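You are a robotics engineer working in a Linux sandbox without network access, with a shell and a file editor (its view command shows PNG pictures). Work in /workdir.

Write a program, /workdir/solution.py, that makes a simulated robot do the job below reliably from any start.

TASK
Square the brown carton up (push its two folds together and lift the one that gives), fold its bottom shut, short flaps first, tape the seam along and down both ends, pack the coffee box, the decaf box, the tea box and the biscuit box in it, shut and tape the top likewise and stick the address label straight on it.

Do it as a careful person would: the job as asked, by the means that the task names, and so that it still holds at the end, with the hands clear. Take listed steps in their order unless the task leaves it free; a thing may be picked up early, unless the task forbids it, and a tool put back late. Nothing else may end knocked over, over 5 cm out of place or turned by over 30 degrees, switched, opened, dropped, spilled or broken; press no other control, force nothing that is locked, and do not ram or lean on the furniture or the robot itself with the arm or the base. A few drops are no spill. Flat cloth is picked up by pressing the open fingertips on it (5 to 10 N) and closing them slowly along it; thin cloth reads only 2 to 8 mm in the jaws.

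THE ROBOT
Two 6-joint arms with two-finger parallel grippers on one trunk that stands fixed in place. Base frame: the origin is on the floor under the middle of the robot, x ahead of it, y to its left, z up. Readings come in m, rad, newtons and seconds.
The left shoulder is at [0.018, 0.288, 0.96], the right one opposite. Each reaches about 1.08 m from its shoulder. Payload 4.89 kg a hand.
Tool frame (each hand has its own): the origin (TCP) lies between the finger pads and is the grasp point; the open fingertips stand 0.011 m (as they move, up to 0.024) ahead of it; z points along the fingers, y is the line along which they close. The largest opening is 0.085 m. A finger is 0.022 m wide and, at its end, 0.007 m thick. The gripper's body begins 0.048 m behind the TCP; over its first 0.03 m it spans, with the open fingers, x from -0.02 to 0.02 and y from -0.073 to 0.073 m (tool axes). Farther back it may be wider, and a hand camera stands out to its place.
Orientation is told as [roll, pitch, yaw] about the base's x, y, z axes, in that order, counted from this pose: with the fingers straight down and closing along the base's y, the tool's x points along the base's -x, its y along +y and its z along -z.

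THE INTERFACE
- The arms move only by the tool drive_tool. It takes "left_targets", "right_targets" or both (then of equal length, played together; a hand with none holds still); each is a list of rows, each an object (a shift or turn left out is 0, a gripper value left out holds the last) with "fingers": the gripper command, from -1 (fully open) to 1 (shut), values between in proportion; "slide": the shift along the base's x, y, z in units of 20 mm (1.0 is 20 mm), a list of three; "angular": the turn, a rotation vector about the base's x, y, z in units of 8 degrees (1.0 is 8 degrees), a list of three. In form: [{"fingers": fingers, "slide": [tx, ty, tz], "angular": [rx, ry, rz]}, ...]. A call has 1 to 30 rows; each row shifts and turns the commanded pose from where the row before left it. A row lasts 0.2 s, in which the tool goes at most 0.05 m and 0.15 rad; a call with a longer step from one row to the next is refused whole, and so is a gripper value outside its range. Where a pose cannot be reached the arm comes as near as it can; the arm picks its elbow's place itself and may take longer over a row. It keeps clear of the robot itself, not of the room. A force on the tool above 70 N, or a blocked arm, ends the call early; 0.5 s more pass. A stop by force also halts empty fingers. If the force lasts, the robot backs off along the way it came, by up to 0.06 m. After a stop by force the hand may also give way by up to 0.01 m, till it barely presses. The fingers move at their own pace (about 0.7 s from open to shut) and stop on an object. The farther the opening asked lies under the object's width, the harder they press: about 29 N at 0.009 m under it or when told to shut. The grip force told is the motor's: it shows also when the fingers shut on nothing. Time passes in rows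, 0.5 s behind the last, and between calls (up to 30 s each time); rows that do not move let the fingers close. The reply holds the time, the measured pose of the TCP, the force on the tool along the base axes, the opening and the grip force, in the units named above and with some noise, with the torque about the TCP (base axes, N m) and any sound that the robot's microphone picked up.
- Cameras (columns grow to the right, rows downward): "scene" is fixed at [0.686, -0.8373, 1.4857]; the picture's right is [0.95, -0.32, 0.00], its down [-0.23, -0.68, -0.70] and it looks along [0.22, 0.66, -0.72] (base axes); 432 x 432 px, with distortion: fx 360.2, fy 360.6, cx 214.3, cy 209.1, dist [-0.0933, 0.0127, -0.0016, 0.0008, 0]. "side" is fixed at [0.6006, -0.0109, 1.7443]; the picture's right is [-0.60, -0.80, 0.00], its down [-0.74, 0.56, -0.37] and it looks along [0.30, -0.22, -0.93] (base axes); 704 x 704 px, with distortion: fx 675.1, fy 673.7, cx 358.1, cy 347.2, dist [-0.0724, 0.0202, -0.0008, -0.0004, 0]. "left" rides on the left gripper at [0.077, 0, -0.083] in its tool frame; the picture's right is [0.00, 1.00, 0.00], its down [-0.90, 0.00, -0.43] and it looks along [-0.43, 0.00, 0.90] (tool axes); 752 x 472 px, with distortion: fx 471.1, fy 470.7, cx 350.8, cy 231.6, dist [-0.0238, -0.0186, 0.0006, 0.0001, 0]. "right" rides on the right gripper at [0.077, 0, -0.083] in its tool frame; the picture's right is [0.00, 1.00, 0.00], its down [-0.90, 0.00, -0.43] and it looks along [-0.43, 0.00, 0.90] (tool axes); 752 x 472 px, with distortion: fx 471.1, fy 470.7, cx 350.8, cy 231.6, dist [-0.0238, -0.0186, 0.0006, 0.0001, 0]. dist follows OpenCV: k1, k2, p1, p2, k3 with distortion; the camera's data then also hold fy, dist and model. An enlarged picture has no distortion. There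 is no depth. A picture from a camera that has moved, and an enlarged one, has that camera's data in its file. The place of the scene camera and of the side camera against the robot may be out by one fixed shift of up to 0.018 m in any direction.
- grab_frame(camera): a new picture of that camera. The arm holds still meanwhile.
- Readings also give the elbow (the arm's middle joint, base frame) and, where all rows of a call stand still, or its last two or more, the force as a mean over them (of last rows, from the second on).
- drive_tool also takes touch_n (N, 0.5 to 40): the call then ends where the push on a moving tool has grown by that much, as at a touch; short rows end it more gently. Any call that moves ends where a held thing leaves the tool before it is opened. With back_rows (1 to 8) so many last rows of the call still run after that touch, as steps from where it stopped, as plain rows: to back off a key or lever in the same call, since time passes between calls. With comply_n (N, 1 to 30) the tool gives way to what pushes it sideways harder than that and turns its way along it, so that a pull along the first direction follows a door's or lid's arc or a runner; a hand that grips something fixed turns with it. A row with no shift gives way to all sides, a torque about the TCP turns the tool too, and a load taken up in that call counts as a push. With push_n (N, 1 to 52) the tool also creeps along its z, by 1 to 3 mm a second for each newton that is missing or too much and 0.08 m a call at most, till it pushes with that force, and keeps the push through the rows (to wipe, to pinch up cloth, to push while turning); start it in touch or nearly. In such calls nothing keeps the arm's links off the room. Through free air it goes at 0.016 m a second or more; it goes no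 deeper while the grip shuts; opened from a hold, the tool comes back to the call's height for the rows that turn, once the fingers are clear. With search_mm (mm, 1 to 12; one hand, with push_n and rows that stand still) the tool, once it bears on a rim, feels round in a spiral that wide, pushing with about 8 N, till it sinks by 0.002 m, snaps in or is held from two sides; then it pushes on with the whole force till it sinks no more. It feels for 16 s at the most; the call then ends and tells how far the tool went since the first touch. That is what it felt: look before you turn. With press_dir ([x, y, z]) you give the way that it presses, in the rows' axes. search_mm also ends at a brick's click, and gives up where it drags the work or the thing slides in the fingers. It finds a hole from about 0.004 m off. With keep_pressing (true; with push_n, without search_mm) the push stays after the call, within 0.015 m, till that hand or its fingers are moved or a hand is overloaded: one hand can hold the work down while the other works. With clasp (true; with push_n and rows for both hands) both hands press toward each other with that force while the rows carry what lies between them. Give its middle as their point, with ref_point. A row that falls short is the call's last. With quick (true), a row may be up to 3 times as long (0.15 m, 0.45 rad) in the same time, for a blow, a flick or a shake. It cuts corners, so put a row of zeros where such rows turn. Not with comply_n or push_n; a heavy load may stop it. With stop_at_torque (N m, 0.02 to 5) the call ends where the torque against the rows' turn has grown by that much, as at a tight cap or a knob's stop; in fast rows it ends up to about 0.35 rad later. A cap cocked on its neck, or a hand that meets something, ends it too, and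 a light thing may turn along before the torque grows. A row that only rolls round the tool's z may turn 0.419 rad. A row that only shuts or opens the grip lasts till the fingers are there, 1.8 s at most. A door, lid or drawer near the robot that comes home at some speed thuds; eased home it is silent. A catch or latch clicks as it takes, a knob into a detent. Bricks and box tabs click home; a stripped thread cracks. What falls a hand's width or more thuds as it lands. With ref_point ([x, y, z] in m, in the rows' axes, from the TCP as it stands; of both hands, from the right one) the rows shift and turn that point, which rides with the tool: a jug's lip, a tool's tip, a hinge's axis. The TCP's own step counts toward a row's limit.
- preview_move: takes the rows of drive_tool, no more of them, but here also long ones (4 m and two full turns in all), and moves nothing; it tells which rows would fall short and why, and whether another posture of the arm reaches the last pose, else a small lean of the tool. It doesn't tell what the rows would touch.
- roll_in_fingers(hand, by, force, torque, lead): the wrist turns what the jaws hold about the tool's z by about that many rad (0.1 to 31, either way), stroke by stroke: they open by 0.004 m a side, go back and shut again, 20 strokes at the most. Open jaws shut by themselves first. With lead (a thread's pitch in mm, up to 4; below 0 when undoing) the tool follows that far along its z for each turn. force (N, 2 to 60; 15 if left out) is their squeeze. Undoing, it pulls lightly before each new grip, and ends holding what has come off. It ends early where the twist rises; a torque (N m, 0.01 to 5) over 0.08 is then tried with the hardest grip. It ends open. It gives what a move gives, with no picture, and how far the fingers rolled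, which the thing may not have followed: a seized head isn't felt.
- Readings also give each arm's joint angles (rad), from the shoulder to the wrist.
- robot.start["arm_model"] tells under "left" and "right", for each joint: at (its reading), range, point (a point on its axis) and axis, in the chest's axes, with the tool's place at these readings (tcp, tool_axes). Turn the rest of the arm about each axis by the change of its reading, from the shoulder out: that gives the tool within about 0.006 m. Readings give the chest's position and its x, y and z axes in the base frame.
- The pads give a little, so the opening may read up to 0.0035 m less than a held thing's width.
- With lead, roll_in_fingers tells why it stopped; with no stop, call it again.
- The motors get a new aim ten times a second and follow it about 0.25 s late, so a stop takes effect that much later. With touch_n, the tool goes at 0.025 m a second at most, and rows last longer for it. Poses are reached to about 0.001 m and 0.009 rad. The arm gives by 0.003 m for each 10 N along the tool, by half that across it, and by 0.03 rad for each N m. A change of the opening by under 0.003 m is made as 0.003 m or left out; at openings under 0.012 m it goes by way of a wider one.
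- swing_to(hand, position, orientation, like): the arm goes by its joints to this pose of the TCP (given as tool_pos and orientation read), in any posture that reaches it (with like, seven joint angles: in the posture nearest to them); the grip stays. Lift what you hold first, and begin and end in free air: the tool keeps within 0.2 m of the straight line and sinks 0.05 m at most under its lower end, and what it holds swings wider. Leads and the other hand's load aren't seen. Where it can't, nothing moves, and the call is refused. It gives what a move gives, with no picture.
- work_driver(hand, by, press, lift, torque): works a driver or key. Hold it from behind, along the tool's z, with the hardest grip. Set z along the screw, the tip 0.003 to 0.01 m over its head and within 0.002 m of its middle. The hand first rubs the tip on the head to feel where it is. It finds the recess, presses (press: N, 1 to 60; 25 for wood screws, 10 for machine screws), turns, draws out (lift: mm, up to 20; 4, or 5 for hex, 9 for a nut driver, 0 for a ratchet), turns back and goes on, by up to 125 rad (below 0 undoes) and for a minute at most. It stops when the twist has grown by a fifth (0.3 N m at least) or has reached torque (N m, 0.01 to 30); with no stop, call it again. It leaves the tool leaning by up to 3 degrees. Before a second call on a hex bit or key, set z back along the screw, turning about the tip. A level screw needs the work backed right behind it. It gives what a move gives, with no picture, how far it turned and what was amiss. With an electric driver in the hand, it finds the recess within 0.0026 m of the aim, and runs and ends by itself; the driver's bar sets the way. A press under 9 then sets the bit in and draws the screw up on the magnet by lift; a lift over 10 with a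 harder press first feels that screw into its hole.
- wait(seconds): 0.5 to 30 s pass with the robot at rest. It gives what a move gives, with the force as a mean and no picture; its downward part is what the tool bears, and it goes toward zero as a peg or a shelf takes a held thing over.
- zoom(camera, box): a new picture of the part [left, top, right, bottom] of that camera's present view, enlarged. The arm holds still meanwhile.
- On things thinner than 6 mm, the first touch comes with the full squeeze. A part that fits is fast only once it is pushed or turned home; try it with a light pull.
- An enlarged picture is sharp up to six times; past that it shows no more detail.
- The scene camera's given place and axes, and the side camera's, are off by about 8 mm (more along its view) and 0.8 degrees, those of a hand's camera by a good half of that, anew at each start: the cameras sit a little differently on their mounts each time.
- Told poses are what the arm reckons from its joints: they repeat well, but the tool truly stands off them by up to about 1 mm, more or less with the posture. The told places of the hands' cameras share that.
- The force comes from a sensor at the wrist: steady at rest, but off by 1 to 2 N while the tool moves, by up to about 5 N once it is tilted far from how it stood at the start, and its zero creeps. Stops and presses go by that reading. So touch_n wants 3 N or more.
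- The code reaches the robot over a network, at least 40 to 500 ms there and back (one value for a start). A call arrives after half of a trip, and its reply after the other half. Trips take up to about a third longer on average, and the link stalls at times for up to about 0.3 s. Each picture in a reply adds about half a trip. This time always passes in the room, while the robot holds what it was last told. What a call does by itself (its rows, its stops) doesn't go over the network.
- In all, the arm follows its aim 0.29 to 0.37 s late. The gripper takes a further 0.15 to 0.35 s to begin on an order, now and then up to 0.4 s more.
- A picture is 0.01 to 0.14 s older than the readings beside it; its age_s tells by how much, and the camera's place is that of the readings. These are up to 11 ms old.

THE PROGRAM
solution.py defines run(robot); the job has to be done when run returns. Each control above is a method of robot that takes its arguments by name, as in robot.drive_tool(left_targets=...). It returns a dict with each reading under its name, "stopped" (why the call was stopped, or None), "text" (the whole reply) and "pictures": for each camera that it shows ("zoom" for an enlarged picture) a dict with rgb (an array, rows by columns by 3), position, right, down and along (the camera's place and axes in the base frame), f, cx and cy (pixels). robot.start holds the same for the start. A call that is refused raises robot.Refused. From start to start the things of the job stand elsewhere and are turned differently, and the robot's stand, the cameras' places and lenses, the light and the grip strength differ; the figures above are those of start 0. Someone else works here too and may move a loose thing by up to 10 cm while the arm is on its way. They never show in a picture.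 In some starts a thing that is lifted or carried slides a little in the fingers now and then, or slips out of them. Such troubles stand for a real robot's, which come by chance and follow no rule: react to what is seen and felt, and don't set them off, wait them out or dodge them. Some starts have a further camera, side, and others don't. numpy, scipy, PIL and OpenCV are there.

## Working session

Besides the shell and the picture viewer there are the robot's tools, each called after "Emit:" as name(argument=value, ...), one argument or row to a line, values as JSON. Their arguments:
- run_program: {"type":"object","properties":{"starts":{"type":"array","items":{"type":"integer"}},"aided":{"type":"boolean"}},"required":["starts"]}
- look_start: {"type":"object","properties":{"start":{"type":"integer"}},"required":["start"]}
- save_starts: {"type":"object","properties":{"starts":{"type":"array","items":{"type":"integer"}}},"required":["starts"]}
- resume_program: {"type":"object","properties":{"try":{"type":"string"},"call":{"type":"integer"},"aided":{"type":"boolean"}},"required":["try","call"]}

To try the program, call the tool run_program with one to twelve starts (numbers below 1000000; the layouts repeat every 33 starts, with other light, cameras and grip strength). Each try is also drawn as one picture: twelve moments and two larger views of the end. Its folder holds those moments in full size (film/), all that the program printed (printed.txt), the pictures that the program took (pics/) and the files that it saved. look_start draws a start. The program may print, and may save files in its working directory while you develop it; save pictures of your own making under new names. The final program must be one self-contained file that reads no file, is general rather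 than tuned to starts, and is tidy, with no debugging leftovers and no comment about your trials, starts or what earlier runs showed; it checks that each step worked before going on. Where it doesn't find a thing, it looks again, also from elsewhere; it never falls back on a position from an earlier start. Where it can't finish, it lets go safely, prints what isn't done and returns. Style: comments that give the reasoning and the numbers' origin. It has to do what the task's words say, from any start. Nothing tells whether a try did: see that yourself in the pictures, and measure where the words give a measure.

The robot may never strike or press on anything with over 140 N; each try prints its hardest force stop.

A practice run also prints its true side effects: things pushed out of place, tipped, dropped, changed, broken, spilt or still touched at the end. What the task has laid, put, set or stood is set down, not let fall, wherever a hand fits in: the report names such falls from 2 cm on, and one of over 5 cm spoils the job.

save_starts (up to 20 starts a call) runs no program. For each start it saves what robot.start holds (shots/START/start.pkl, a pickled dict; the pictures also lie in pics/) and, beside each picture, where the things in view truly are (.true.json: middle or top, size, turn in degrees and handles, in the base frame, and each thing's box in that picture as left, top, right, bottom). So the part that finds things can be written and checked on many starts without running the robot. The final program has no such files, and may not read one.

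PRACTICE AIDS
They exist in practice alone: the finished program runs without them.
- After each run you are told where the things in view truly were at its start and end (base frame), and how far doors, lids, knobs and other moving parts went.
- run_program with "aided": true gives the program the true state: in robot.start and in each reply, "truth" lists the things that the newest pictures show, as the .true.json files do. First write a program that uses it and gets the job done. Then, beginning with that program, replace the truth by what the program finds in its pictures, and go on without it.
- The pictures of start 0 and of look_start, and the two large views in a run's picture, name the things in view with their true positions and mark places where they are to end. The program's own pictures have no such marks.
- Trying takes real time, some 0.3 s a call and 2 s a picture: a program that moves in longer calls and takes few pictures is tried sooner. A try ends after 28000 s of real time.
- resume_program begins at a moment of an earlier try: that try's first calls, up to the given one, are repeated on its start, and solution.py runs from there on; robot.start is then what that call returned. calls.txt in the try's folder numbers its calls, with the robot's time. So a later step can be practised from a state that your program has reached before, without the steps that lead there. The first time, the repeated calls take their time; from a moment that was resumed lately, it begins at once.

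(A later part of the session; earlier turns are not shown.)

```bash
cd /workdir; W=160 dev/l 70 | sed 's/in=[^ ]* [^ ]* [^ ]* //' | cut -c1-110; python3 dev/mont.py last 3 330 168-230 | tail -1
```

```text
/workdir/runs/031_start10/
[1] go t=178.7 | R p=[ 0.6952 -0.3354  1.0473] e=[0 0 0] F=[-0.6 -1.3 -4.4] w=0.022
[2] go t=181.1 | R p=[ 0.6917 -0.3112  1.0467] e=[  3 -10   0] F=[-0.9 -1.5 -3.8] w=0.022
     >> ['heard: rip', 'stopped in row 9 (right hand): the force on the tool changed by as much as was asked; 
dy 0.005233452255812983
[3] go t=183.6 | L p=[ 0.6407 -0.005   0.9372] e=[ 1  1 10] F=[-2.9 -0.5 27.6] w=0.0628
[4] wall t=186.4 | R p=[ 0.6887 -0.3062  1.0896] e=[-1 -2  0] F=[-0.1 -5.5 -5.8] w=0.0224
     >> ['heard: rip']
[5] edge t=188.9 | R p=[ 0.6637 -0.1654  1.1234] e=[-1  0  1] F=[-0.7 -0.5 -3.9] w=0.022
     >> ['heard: rip']
[6] edge t=190.0 | R p=[ 0.66   -0.1431  1.1176] e=[-1  1  1] F=[-0.5 -1.2 -2.9] w=0.022
gap 0.06688596724647909
[7] go t=191.7 | R p=[ 0.6541 -0.1102  1.1175] e=[-1  0  1] F=[-0.7 -1.5 -2.1] w=0.022
[8] go t=193.6 | L p=[ 0.6395 -0.0051  0.9585] e=[-1  0 -5] F=[ 0.4 -0.2 -0.3] w=0.06
     >> ['heard: rip', 'stopped in row 4 (left hand): the held thing left the tool; the commanded pose is now 
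[9] go t=194.5 | L p=[ 0.6407 -0.0059  0.9626] e=[1 0 0] F=[-0.1 -0.1  0.3] w=0.06
[10] go t=197.2 | L p=[ 0.7234 -0.0218  0.9715] e=[0 0 0] F=[ 0.6  0.2 -0.3] w=0.0
[11] go t=198.9 | L p=[ 0.7245 -0.0212  0.9393] e=[1 1 8] F=[ 0.3  1.7 20.5] w=0.0 | R p=[ 0.6547 -0.1103  1.1
[12] go t=200.2 | L p=[ 0.7265 -0.0203  0.939 ] e=[ 3  2 16] F=[-0.1  2.7 37.9] w=0.0
   truth: C=[0.582, -0.12, 0.867]y-80.0t90 baBF=90 baTF=4 baW=92 frBF=90 leBF=90 leTF=0 leW=88 riBF=90
[14] go t=201.9 | R p=[ 0.6488 -0.0805  1.1173] e=[-1  0  0] F=[-0.9 -0.7 -3.7] w=0.022
[15] go t=203.6 | R p=[ 0.6488 -0.0804  1.1267] e=[-1  1  0] F=[-0.2 -0.2 -4.8] w=0.022
[16] go t=204.6 | R p=[ 0.6434 -0.0505  1.1265] e=[-1  1  0] F=[-1.3 -0.4 -4.4] w=0.022
[17] go t=206.7 | R p=[ 0.6436 -0.0509  1.1171] e=[-1  0  0] F=[-1.  -1.2 -4.2] w=0.022
[18] go t=208.8 | R p=[ 0.6351 -0.002   1.1172] e=[-1  0  0] F=[-0.5 -0.6 -4.2] w=0.022
     >> ['heard: snap']
[19] go t=210.9 | R p=[0.6249 0.052  1.1168] e=[-2  0  0] F=[-0.3 -1.6 -0.9] w=0.022
     >> ['heard: rip, rip']
   truth: C=[0.582, -0.12, 0.866]y-80.0t90 baBF=90 baTF=4 baW=92 frBF=90 leBF=90 leTF=0 leW=88 riBF=90
[21] edge2 t=212.6 | R p=[0.6117 0.1257 1.0755] e=[-1 -2  8] F=[-0.7  1.8 10.6] w=0.0228
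[22] go t=213.7 | R p=[0.6117 0.127  1.0717] e=[-1 -5 23] F=[-0.6  0.7  9.5] w=0.0232
[23] go t=215.4 | R p=[0.6115 0.1277 1.0516] e=[-1 -4 23] F=[-0.9  1.3 10.3] w=0.0264
     >> ['heard: rip']
   truth: C=[0.582, -0.12, 0.866]y-80.0t90 baBF=90 baTF=4 baW=92 frBF=90 leBF=90 leTF=0 leW=88 riBF=90
[25] go t=216.7 | R p=[0.6119 0.1285 1.0512] e=[  1 -13  18] F=[-1.4 -1.4  6.7] w=0.0264
[26] go t=219.3 | R p=[0.618  0.093  1.0873] e=[  1 -13  21] F=[-0.1 -2.2 11.8] w=0.0304
[27] go t=222.9 | R p=[0.6229 0.0622 1.1725] e=[  1 -13  15] F=[-1.3 -0.9 -4.7] w=0.022
     >> ['heard: rip']
[28] go t=226.6 | R p=[ 0.7205 -0.4943  1.1554] e=[  0 -13  17] F=[-0.8 -0.7 -4.3] w=0.022
     >> ['heard: snap']
   truth: C=[0.582, -0.12, 0.867]y-80.0t90 baBF=90 baTF=4 baW=92 frBF=90 leBF=90 leTF=0 leW=88 riBF=90
[30] go t=228.3 | L p=[ 0.7243 -0.0213  0.9904] e=[ 1  1 -1] F=[ 0.7  0.9 -0.4] w=0.0
[31] go t=231.4 | L p=[0.5966 0.0733 1.0225] e=[2 0 0] F=[-0.2 -0.2 -0.1] w=0.0848
[33] go t=233.6 | R p=[ 0.7259 -0.5273  1.1052] e=[  0 -13  16] F=[-0.4 -1.  -4.7] w=0.022
[34] jgo t=239.5 | R p=[ 0.7243 -0.4558  1.4859] e=[1 1 0] F=[-1.9 -0.8 -6.9] w=0.022
   q [-0.621  0.162  1.374  1.531 -0.396 -0.463] want [-0.6216  0.162   1.379   1.539  -0.4    -0.463 ]
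[35] jgo t=244.6 | R p=[ 0.5919 -0.6363  1.1514] e=[-1  0  0] F=[ 1.4 -1.  -4.3] w=0.022
   q [-0.62   0.161  1.374  1.529  1.578 -0.463] want [-0.621  0.162  1.374  1.531  1.57  -0.463]
[36] go t=248.1 | R p=[ 0.7452 -0.5541  0.8036] e=[-1 -1  1] F=[ 1.4 -0.5 -4.8] w=0.022
[37] go t=250.9 | R p=[ 0.7452 -0.5543  0.7724] e=[-1 -1 10] F=[ 1.3  0.2 -1.9] w=0.022
     >> ['stopped in row 11 (right hand): the force on the tool changed by as much as was asked; the commanded
[38] grip t=252.6 | R p=[ 0.7454 -0.5542  0.7724] e=[0 0 0] F=[ 1.7 -0.5 -0.2] w=0.06
[39] go t=255.2 | R p=[ 0.745  -0.554   0.9711] e=[ 0  0 -1] F=[ 1.1  0.  -0.1] w=0.06
   truth: reTG=[0.801, -0.547, 0.769]y-10.0t0
/workdir/runs/031_start10 6
```

View /workdir/m.png

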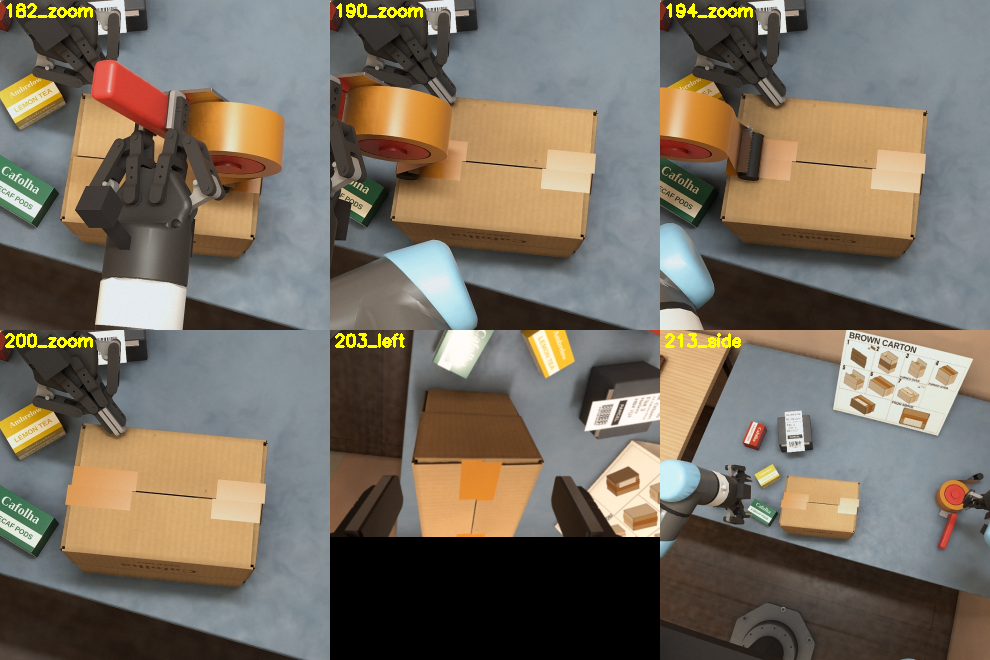

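```bash
cd /workdir; ls; ls dev; ls runs 2>/dev/null | tail -5
```

```text
__pycache__
dev
m.png
m2.png
m_scene.png
m_side.png
m_top.png
pics
runs
shots
solution.py
start0
common.py
l
layouts.pkl
layouts.py
mk.sh
mont.py
s_tape.py
x_long.py
x_roll.py
x_sq.py
xlib.py
027_start10
028_start10
029_start10
030_start10
031_start10
```

```bash
cd /workdir; cat dev/xlib.py
```

```text
"""Exploration helpers (development only)."""
import numpy as np, cv2, math
from scipy.spatial.transform import Rotation as Rot
np.set_printoptions(precision=4,suppress=True,linewidth=160)
DOWN=np.diag([-1.,1,-1])
X,Y,Z=np.eye(3)
def V(*a): return np.array(a,float)
def unit(v): v=np.asarray(v,float); return v/np.linalg.norm(v)
def rot(axis,deg): return Rot.from_rotvec(unit(axis)*math.radians(deg)).as_matrix()
def frame(z,y):
    z=unit(z); y=unit(np.asarray(y,float)-z*np.dot(y,z)); return np.c_[np.cross(y,z),y,z]
def rv(R): return Rot.from_matrix(R).as_rotvec()
def rpy(R): return Rot.from_matrix(R@DOWN.T).as_euler('xyz')
def fing(w): return float(np.clip(1-2*w/0.085,-1,1))
L,R_='left','right'
def print(*a):
    with open('log.txt','a') as f: f.write(' '.join(map(str,a))+'\n')
def tipext(w): return float(np.interp(w,[0,0.02,0.04,0.06,0.085],[0.0241,0.0242,0.0224,0.019,0.011]))
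class Bot:
    def __init__(s,robot):
        s.r=robot; s.last=robot.start; s.cmd={}; s.n=0
        for h in (L,R_): s.sync(h)
    def pos(s,h): return np.array(s.last[h+'_tool_pos'])
    def ori(s,h): return Rot.from_euler('xyz',s.last[h+'_orientation']).as_matrix()@DOWN
    def force(s,h): return np.array(s.last[h+'_wrist_force'])
    def width(s,h): return s.last[h+'_gripper_width']
    def sync(s,h): s.cmd[h]=(s.pos(h),s.ori(h))
    def show(s,tag='',hands=(L,R_)):
        o=f"[{s.n}] {tag} t={s.last['t']}"
        for h in hands:
            o+=f" | {h[0].upper()} p={s.pos(h)} e={np.round((s.pos(h)-s.cmd[h][0])*1000).astype(int)} F={s.force(h)} w={s.width(h)}"
        print(o)
        extra=[l for l in s.last['text'].split('\n') if not l.startswith(('t:','left','right','chest'))]
        if extra: print('     >>',[e[:110] for e in extra])
    def rows(s,h,poses):
        p,R=s.cmd[h]; out=[]
        for e in poses:
            row={'slide':((e[0]-p)/0.02).tolist(),'angular':(np.degrees(rv(e[1]@R.T))/8).tolist()}
            if len(e)>2 and e[2] is not None: row['fingers']=fing(e[2])
            out.append(row); p,R=e[0],e[1]
        return out
    def play(s,paths,tag='',quiet=False,**kw):
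        n=max(len(v) for v in paths.values())
        paths={h:list(v)+[v[-1]]*(n-len(v)) for h,v in paths.items()}
        fine={h:[v[0]] for h,v in paths.items()}
        for j in range(1,n):
            k=max(1,*(max(math.ceil(np.linalg.norm(v[j][0]-v[j-1][0])/0.048),math.ceil(np.linalg.norm(rv(v[j][1]@v[j-1][1].T))/0.145)) for v in paths.values()))
            for h,v in paths.items(): fine[h]+=s.line(v[j-1],v[j],k)
        paths=fine; n=max(len(v) for v in paths.values())
        i=0
        while i<n:
            k=max(max(math.ceil(np.linalg.norm(v[i][0]-s.cmd[h][0])/0.045),math.ceil(np.linalg.norm(rv(v[i][1]@s.cmd[h][1].T))/0.14)) for h,v in paths.items())
            if k>1:
                paths={h:s.line(s.cmd[h],v[i],k)+v[i+1:] for h,v in paths.items()}; n+=k-1-i; i=0
            a={h+'_targets':s.rows(h,v[i:i+30]) for h,v in paths.items()}
            s.last=s.r.drive_tool(**a,**kw); s.n+=1
            for h,v in paths.items(): s.cmd[h]=tuple(v[i:i+30][-1][:2])
            st=s.last['stopped']
            if not quiet or st: s.show(tag,tuple(paths))
            far=any(np.linalg.norm(s.pos(h)-s.cmd[h][0])>0.03 for h in paths)
            if st or 'push_n' in kw or far:
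                for h in ((L,R_) if st else paths): s.sync(h)
                if st and 'held thing' in s.last['text']:
                    import re
                    i+=max(1,int(re.search(r'row (\d+)',s.last['text']).group(1))-1); continue
                if st: return st
            i+=30
    def line(s,a,b,n):
        w=rv(b[1]@a[1].T)
        return [(a[0]+(b[0]-a[0])*k/n,Rot.from_rotvec(w*k/n).as_matrix()@a[1],b[2] if len(b)>2 else None) for k in range(1,n+1)]
    def go(s,left=None,right=None,step=0.04,turn=0.13,tag='go',**kw):
        g={}
        for h,t in ((L,left),(R_,right)):
            if t is not None:
                t=list(t)+[None]*(3-len(t))
                g[h]=(np.asarray(t[0],float) if t[0] is not None else s.cmd[h][0],t[1] if t[1] is not None else s.cmd[h][1],t[2])
        n=max(max(1,math.ceil(np.linalg.norm(t[0]-s.cmd[h][0])/step),math.ceil(np.linalg.norm(rv(t[1]@s.cmd[h][1].T))/turn)) for h,t in g.items())
        return s.play({h:s.line(s.cmd[h],t,n) for h,t in g.items()},tag,**kw)
    def by(s,left=None,right=None,**kw):
        return s.go(left=None if left is None else (s.cmd[L][0]+np.asarray(left),),right=None if right is None else (s.cmd[R_][0]+np.asarray(right),),**kw)
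    def grip(s,left=None,right=None):
        s.play({h:[(*s.cmd[h],w)] for h,w in ((L,left),(R_,right)) if w is not None},'grip')
    def wait(s,t):
        s.last=s.r.wait(seconds=t); s.n+=1; s.show('wait')
    def pic(s,cam):
        r=s.r.grab_frame(camera=cam); s.n+=1; s.truth=r.get('truth',[]); return r['pictures'][cam]
    def zoom(s,cam,P,half):
        p=s.cams[cam]
        c=np.array([p['right'],p['down'],p['along']])@(np.asarray(P)-p['position'])
        u,v=p['f']*c[0]/c[2]+p['cx'], p['f']*c[1]/c[2]+p['cy']; h=p['f']*half/c[2]
        H,W=p['rgb'].shape[:2]
        u=np.clip(u,h,W-h); v=np.clip(v,h,H-h)
        r=s.r.zoom(camera=cam,box=[int(u-h),int(v-h),int(u+h),int(v+h)]); s.n+=1; s.truth=r.get('truth',[]); return r['pictures']['zoom']
    def tr(s,word='carton'):
        sh=lambda n:''.join(w[0].upper() if k else w[:2] for k,w in enumerate(n.replace('brown carton','').split())) or 'C'
        print('   truth:',' '.join(f"{sh(t['name'])}="+(f"{t['now']:.0f}" if 'now' in t else f"{t.get('centre',t.get('top'))}y{t.get('yaw')}t{t.get('tilt')}") for t in sorted(s.truth,key=lambda t:('now' in t,t['name'])) if word in t['name']))
def look_pose(cam_pos,target,right):
    """tool pose that puts the hand camera at cam_pos looking at target"""
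    a=unit(np.asarray(target,float)-cam_pos); r=unit(np.asarray(right,float)-a*np.dot(right,a)); d=np.cross(a,r)
    C=np.c_[r,d,a]; Ct=np.c_[[0,1,0],[-0.9021,0,-0.4315],[-0.4315,0,0.9021]]
    R=Rot.from_matrix(C@Ct.T).as_matrix()
    return np.asarray(cam_pos,float)-R@V(0.077,0,-0.083),R
A1,A2,D4,D5,D6=0.4254,0.3920,0.1340,0.1000,0.2420
QLO=V(-2.967,-1.658,0.035,-1.152,-2.967,-3.054); QHI=V(2.967,1.955,2.862,4.765,2.967,3.054)
def ik(h,p,R,flip=False):
    s=1 if h==R_ else -1
    z=R[:,2]; w=p-D6*z-V(0.06,-0.42*s,0.96); r=math.hypot(w[0],w[1])
    psi=math.atan2(w[1],w[0])-s*math.asin(min(1,D4/r))
    u=V(math.cos(psi),math.sin(psi),0); n=np.cross(Z,u)
    q5=math.acos(np.clip(s*z@n,-1,1))*(-1 if flip else 1)
    d=(z-s*n*math.cos(q5))/(math.sin(q5) or 1e-9)
    phi=math.atan2(-d@u,-d[2]); e=math.cos(phi)*u-math.sin(phi)*Z
    w1=w-D5*e; a,b=w1@u,w1[2]; D=math.hypot(a,b)
    q3=math.acos(np.clip((D*D-A1*A1-A2*A2)/(2*A1*A2),-1,1))
    q2=math.atan2(a,b)-math.atan2(A2*math.sin(q3),A1+A2*math.cos(q3))
    q4=(q2+q3-phi+1.337)%(2*math.pi)-1.337
    q6=s*math.atan2(-R[:,0]@np.cross(z,e),-R[:,0]@e)
    o=V(0.06,-0.42*s,0.96)
    el=o+A1*(math.sin(q2)*u+math.cos(q2)*Z)
    return dict(q=V(s*psi,q2,q3,q4,q5,q6),slack=A1+A2-D,wrist=w+o,w1=w1+o,w1out=w1+o-s*n*0.127,elbow=el+s*n*0.007,n=n*s)
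def gun(C,al,tcp=V(0.0383,0,0.0035),d=Y):
    a=math.radians(al); gx=-Z*math.cos(a)+d*math.sin(a); gy=-Z*math.sin(a)-d*math.cos(a); gz=np.cross(gx,gy)
    Gm=np.c_[gx,gy,gz]
    return (C+Gm@(tcp-V(0.241,-0.033,0)),np.c_[-gx,gy,-gz])
TZ=0.74
def pusher(h,F,tilt,roll=0):
    """tool leaning outward by tilt from the short wall's plane, finger pair along the wall"""
    s=1 if h==L else -1
    return F@rot(Y,roll)@rot(X,-s*tilt)@rot(Z,-s*90)@DOWN
def edge(P,R,w): return (P-R@V(-0.011,0,tipext(w)),R,w)
def bear(P,n,R,w):
    """pose whose fingertips bear on the plane through P with inward normal n, contact line at P"""
    return (P-R@V(0.011*np.clip(n@R[:,0]/0.15,-1,1),0,tipext(w)),R,w)
def steps(a,b,d): return np.linspace(a,b,int(abs(b-a)/d)+2)
def carton(b):
    t=[t for t in b.truth if t['name']=='brown carton'][0]
    return V(*t['centre']),t['yaw']

def flap_tip(H,out,sig,R,w,r=0.058,gap=0):
    a=math.radians(sig); d=Z*math.cos(a)-out*math.sin(a); o=out*math.cos(a)+Z*math.sin(a)
    half=0.011*abs(o@R[:,0])+(w/2+0.007)*abs(o@R[:,1])
    return (H+d*r+o*(0.0035+half+gap)-R[:,2]*tipext(w),R,w)
def now(b,name): return [t['now'] for t in b.truth if t['name'].endswith(name)][0]
def q7(q): return [float(v) for v in (q[0],q[1],0,*q[2:])]
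def swing(b,h,p,R,flip):
    b.last=b.r.swing_to(hand=h,position=[float(v) for v in p],orientation=[float(v) for v in rpy(R)],like=q7(ik(h,p,R,flip)['q'])); b.n+=1; b.cmd[h]=(p,R); b.show('swing',(h,)); print('   q',b.last[h+'_joint angles']); b.sync(h)
def fk(h,q):
    s=1 if h==R_ else -1
    u=V(math.cos(s*q[0]),math.sin(s*q[0]),0); n=np.cross(Z,u); phi=q[1]+q[2]-q[3]
    e=math.cos(phi)*u-math.sin(phi)*Z; d=-math.sin(phi)*u-math.cos(phi)*Z
    w=V(0.06,-0.42*s,0.96)+A1*(math.sin(q[1])*u+math.cos(q[1])*Z)+A2*(math.sin(q[1]+q[2])*u+math.cos(q[1]+q[2])*Z)+D5*e+s*n*D4
    z=s*n*math.cos(q[4])+d*math.sin(q[4]); x=-(math.cos(q[5])*e+math.sin(s*q[5])*np.cross(z,e))
    return w+D6*z,np.c_[x,np.cross(z,x),z]
def qnow(b,h): q=b.last[h+'_joint angles']; return V(*q[:2],*q[3:])
def jgo(b,h,q1,tag='jgo',dq=0.09):
    q0=qnow(b,h); n=int(np.abs(q1-q0).max()/dq)+1
    b.play({h:[fk(h,q0+(q1-q0)*k/n) for k in range(1,n+1)]},tag); print('   q',qnow(b,h),'want',q1)
def caps(a,b,r):
    n=int(np.linalg.norm(b-a)/(r*0.7))+2
    return np.c_[np.linspace(a,b,n),np.full(n,r)]
def hand_balls(w=0.0):
    t=tipext(w); o=[caps(V(0,0,-0.23),V(0,0,-0.10),0.04),V(0.08,0,-0.102,0.026)[None],caps(V(0.04,0,-0.1),V(0.07,0,-0.1),0.012),caps(V(-0.042,0,-0.11),V(-0.042,0,-0.095),0.017),caps(V(0,-0.02,-0.07),V(0,0.02,-0.07),0.022)]
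    for s in (1,-1):
        y=np.interp(w,[0,0.085],[0.043,0.056])
        o+=[caps(V(0,s*y,-0.08),V(0,s*y,-0.055),0.02),caps(V(0,s*(y-0.003),-0.05),V(0,s*(w/2+0.014),t-0.047),0.017),caps(V(0,s*(w/2+0.004),t-0.04),V(0,s*(w/2+0.002),t-0.009),0.009)]
    return np.vstack(o)
GUNB=np.vstack([caps(V(-0.055,0,0),V(0.06,0,0),0.017)]+[V(0.131+0.034*math.cos(a),0.024+0.034*math.sin(a),0,0.03)[None] for a in np.arange(8)*math.pi/4]+[caps(V(0.19,-0.015,z),V(0.228,-0.035,z),0.014) for z in (-0.017,0.017)]+[caps(V(0.06,-0.005,-0.022),V(0.06,0.04,-0.022),0.01)])
def place(B,p,R): return np.c_[B[:,:3]@R.T+p,B[:,3]]
def balls(h,p,R,w=0,flip=False,gunned=False):
    k=ik(h,p,R,flip); m=k['n']; s=1 if h==R_ else -1; o=V(0.06,-0.42*s,0.96); el=k['elbow']+m*0  
    el=k['elbow']-m*0.007*1; w1=k['w1']; wo=w1-m*0.127; e=unit(k['wrist']-w1)
    out=[caps(o+m*0.138,el+m*0.138,0.056),caps(el+m*0.0,el+m*0.15,0.06),caps(el+m*0.007,wo,0.042),caps(wo-m*0.02,w1,0.042),caps(w1-e*0.015,w1+e*0.11,0.042),caps(k['wrist']-R[:,2]*0.015,k['wrist'],0.042),place(hand_balls(w),p,R)]
    if gunned: out.append(place(GUNB-V(0.04,0,0.0035,0),p,R@np.diag([-1.,1,-1])))
    return np.vstack(out)
def gap(A,B): return (np.linalg.norm(A[:,None,:3]-B[None,:,:3],axis=2)-A[:,3:]-B[None,:,3]).min()
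def gun(C,al,tcp=V(0.0406,0,0.0035),d=Y):
    a=math.radians(al); gx=-Z*math.cos(a)+d*math.sin(a); gy=-Z*math.sin(a)-d*math.cos(a); gz=np.cross(gx,gy)
    Gm=np.c_[gx,gy,gz]
    return (C+Gm@(tcp-V(0.2337,-0.038,0)),np.c_[-gx,gy,-gz])
def lean(az,tilt,roll):
    """tool leaning by tilt toward azimuth az (body side); roll = yaw of the upright tool"""
    return rot(rot(Z,az)@Y,tilt)@rot(Z,roll)@DOWN
```

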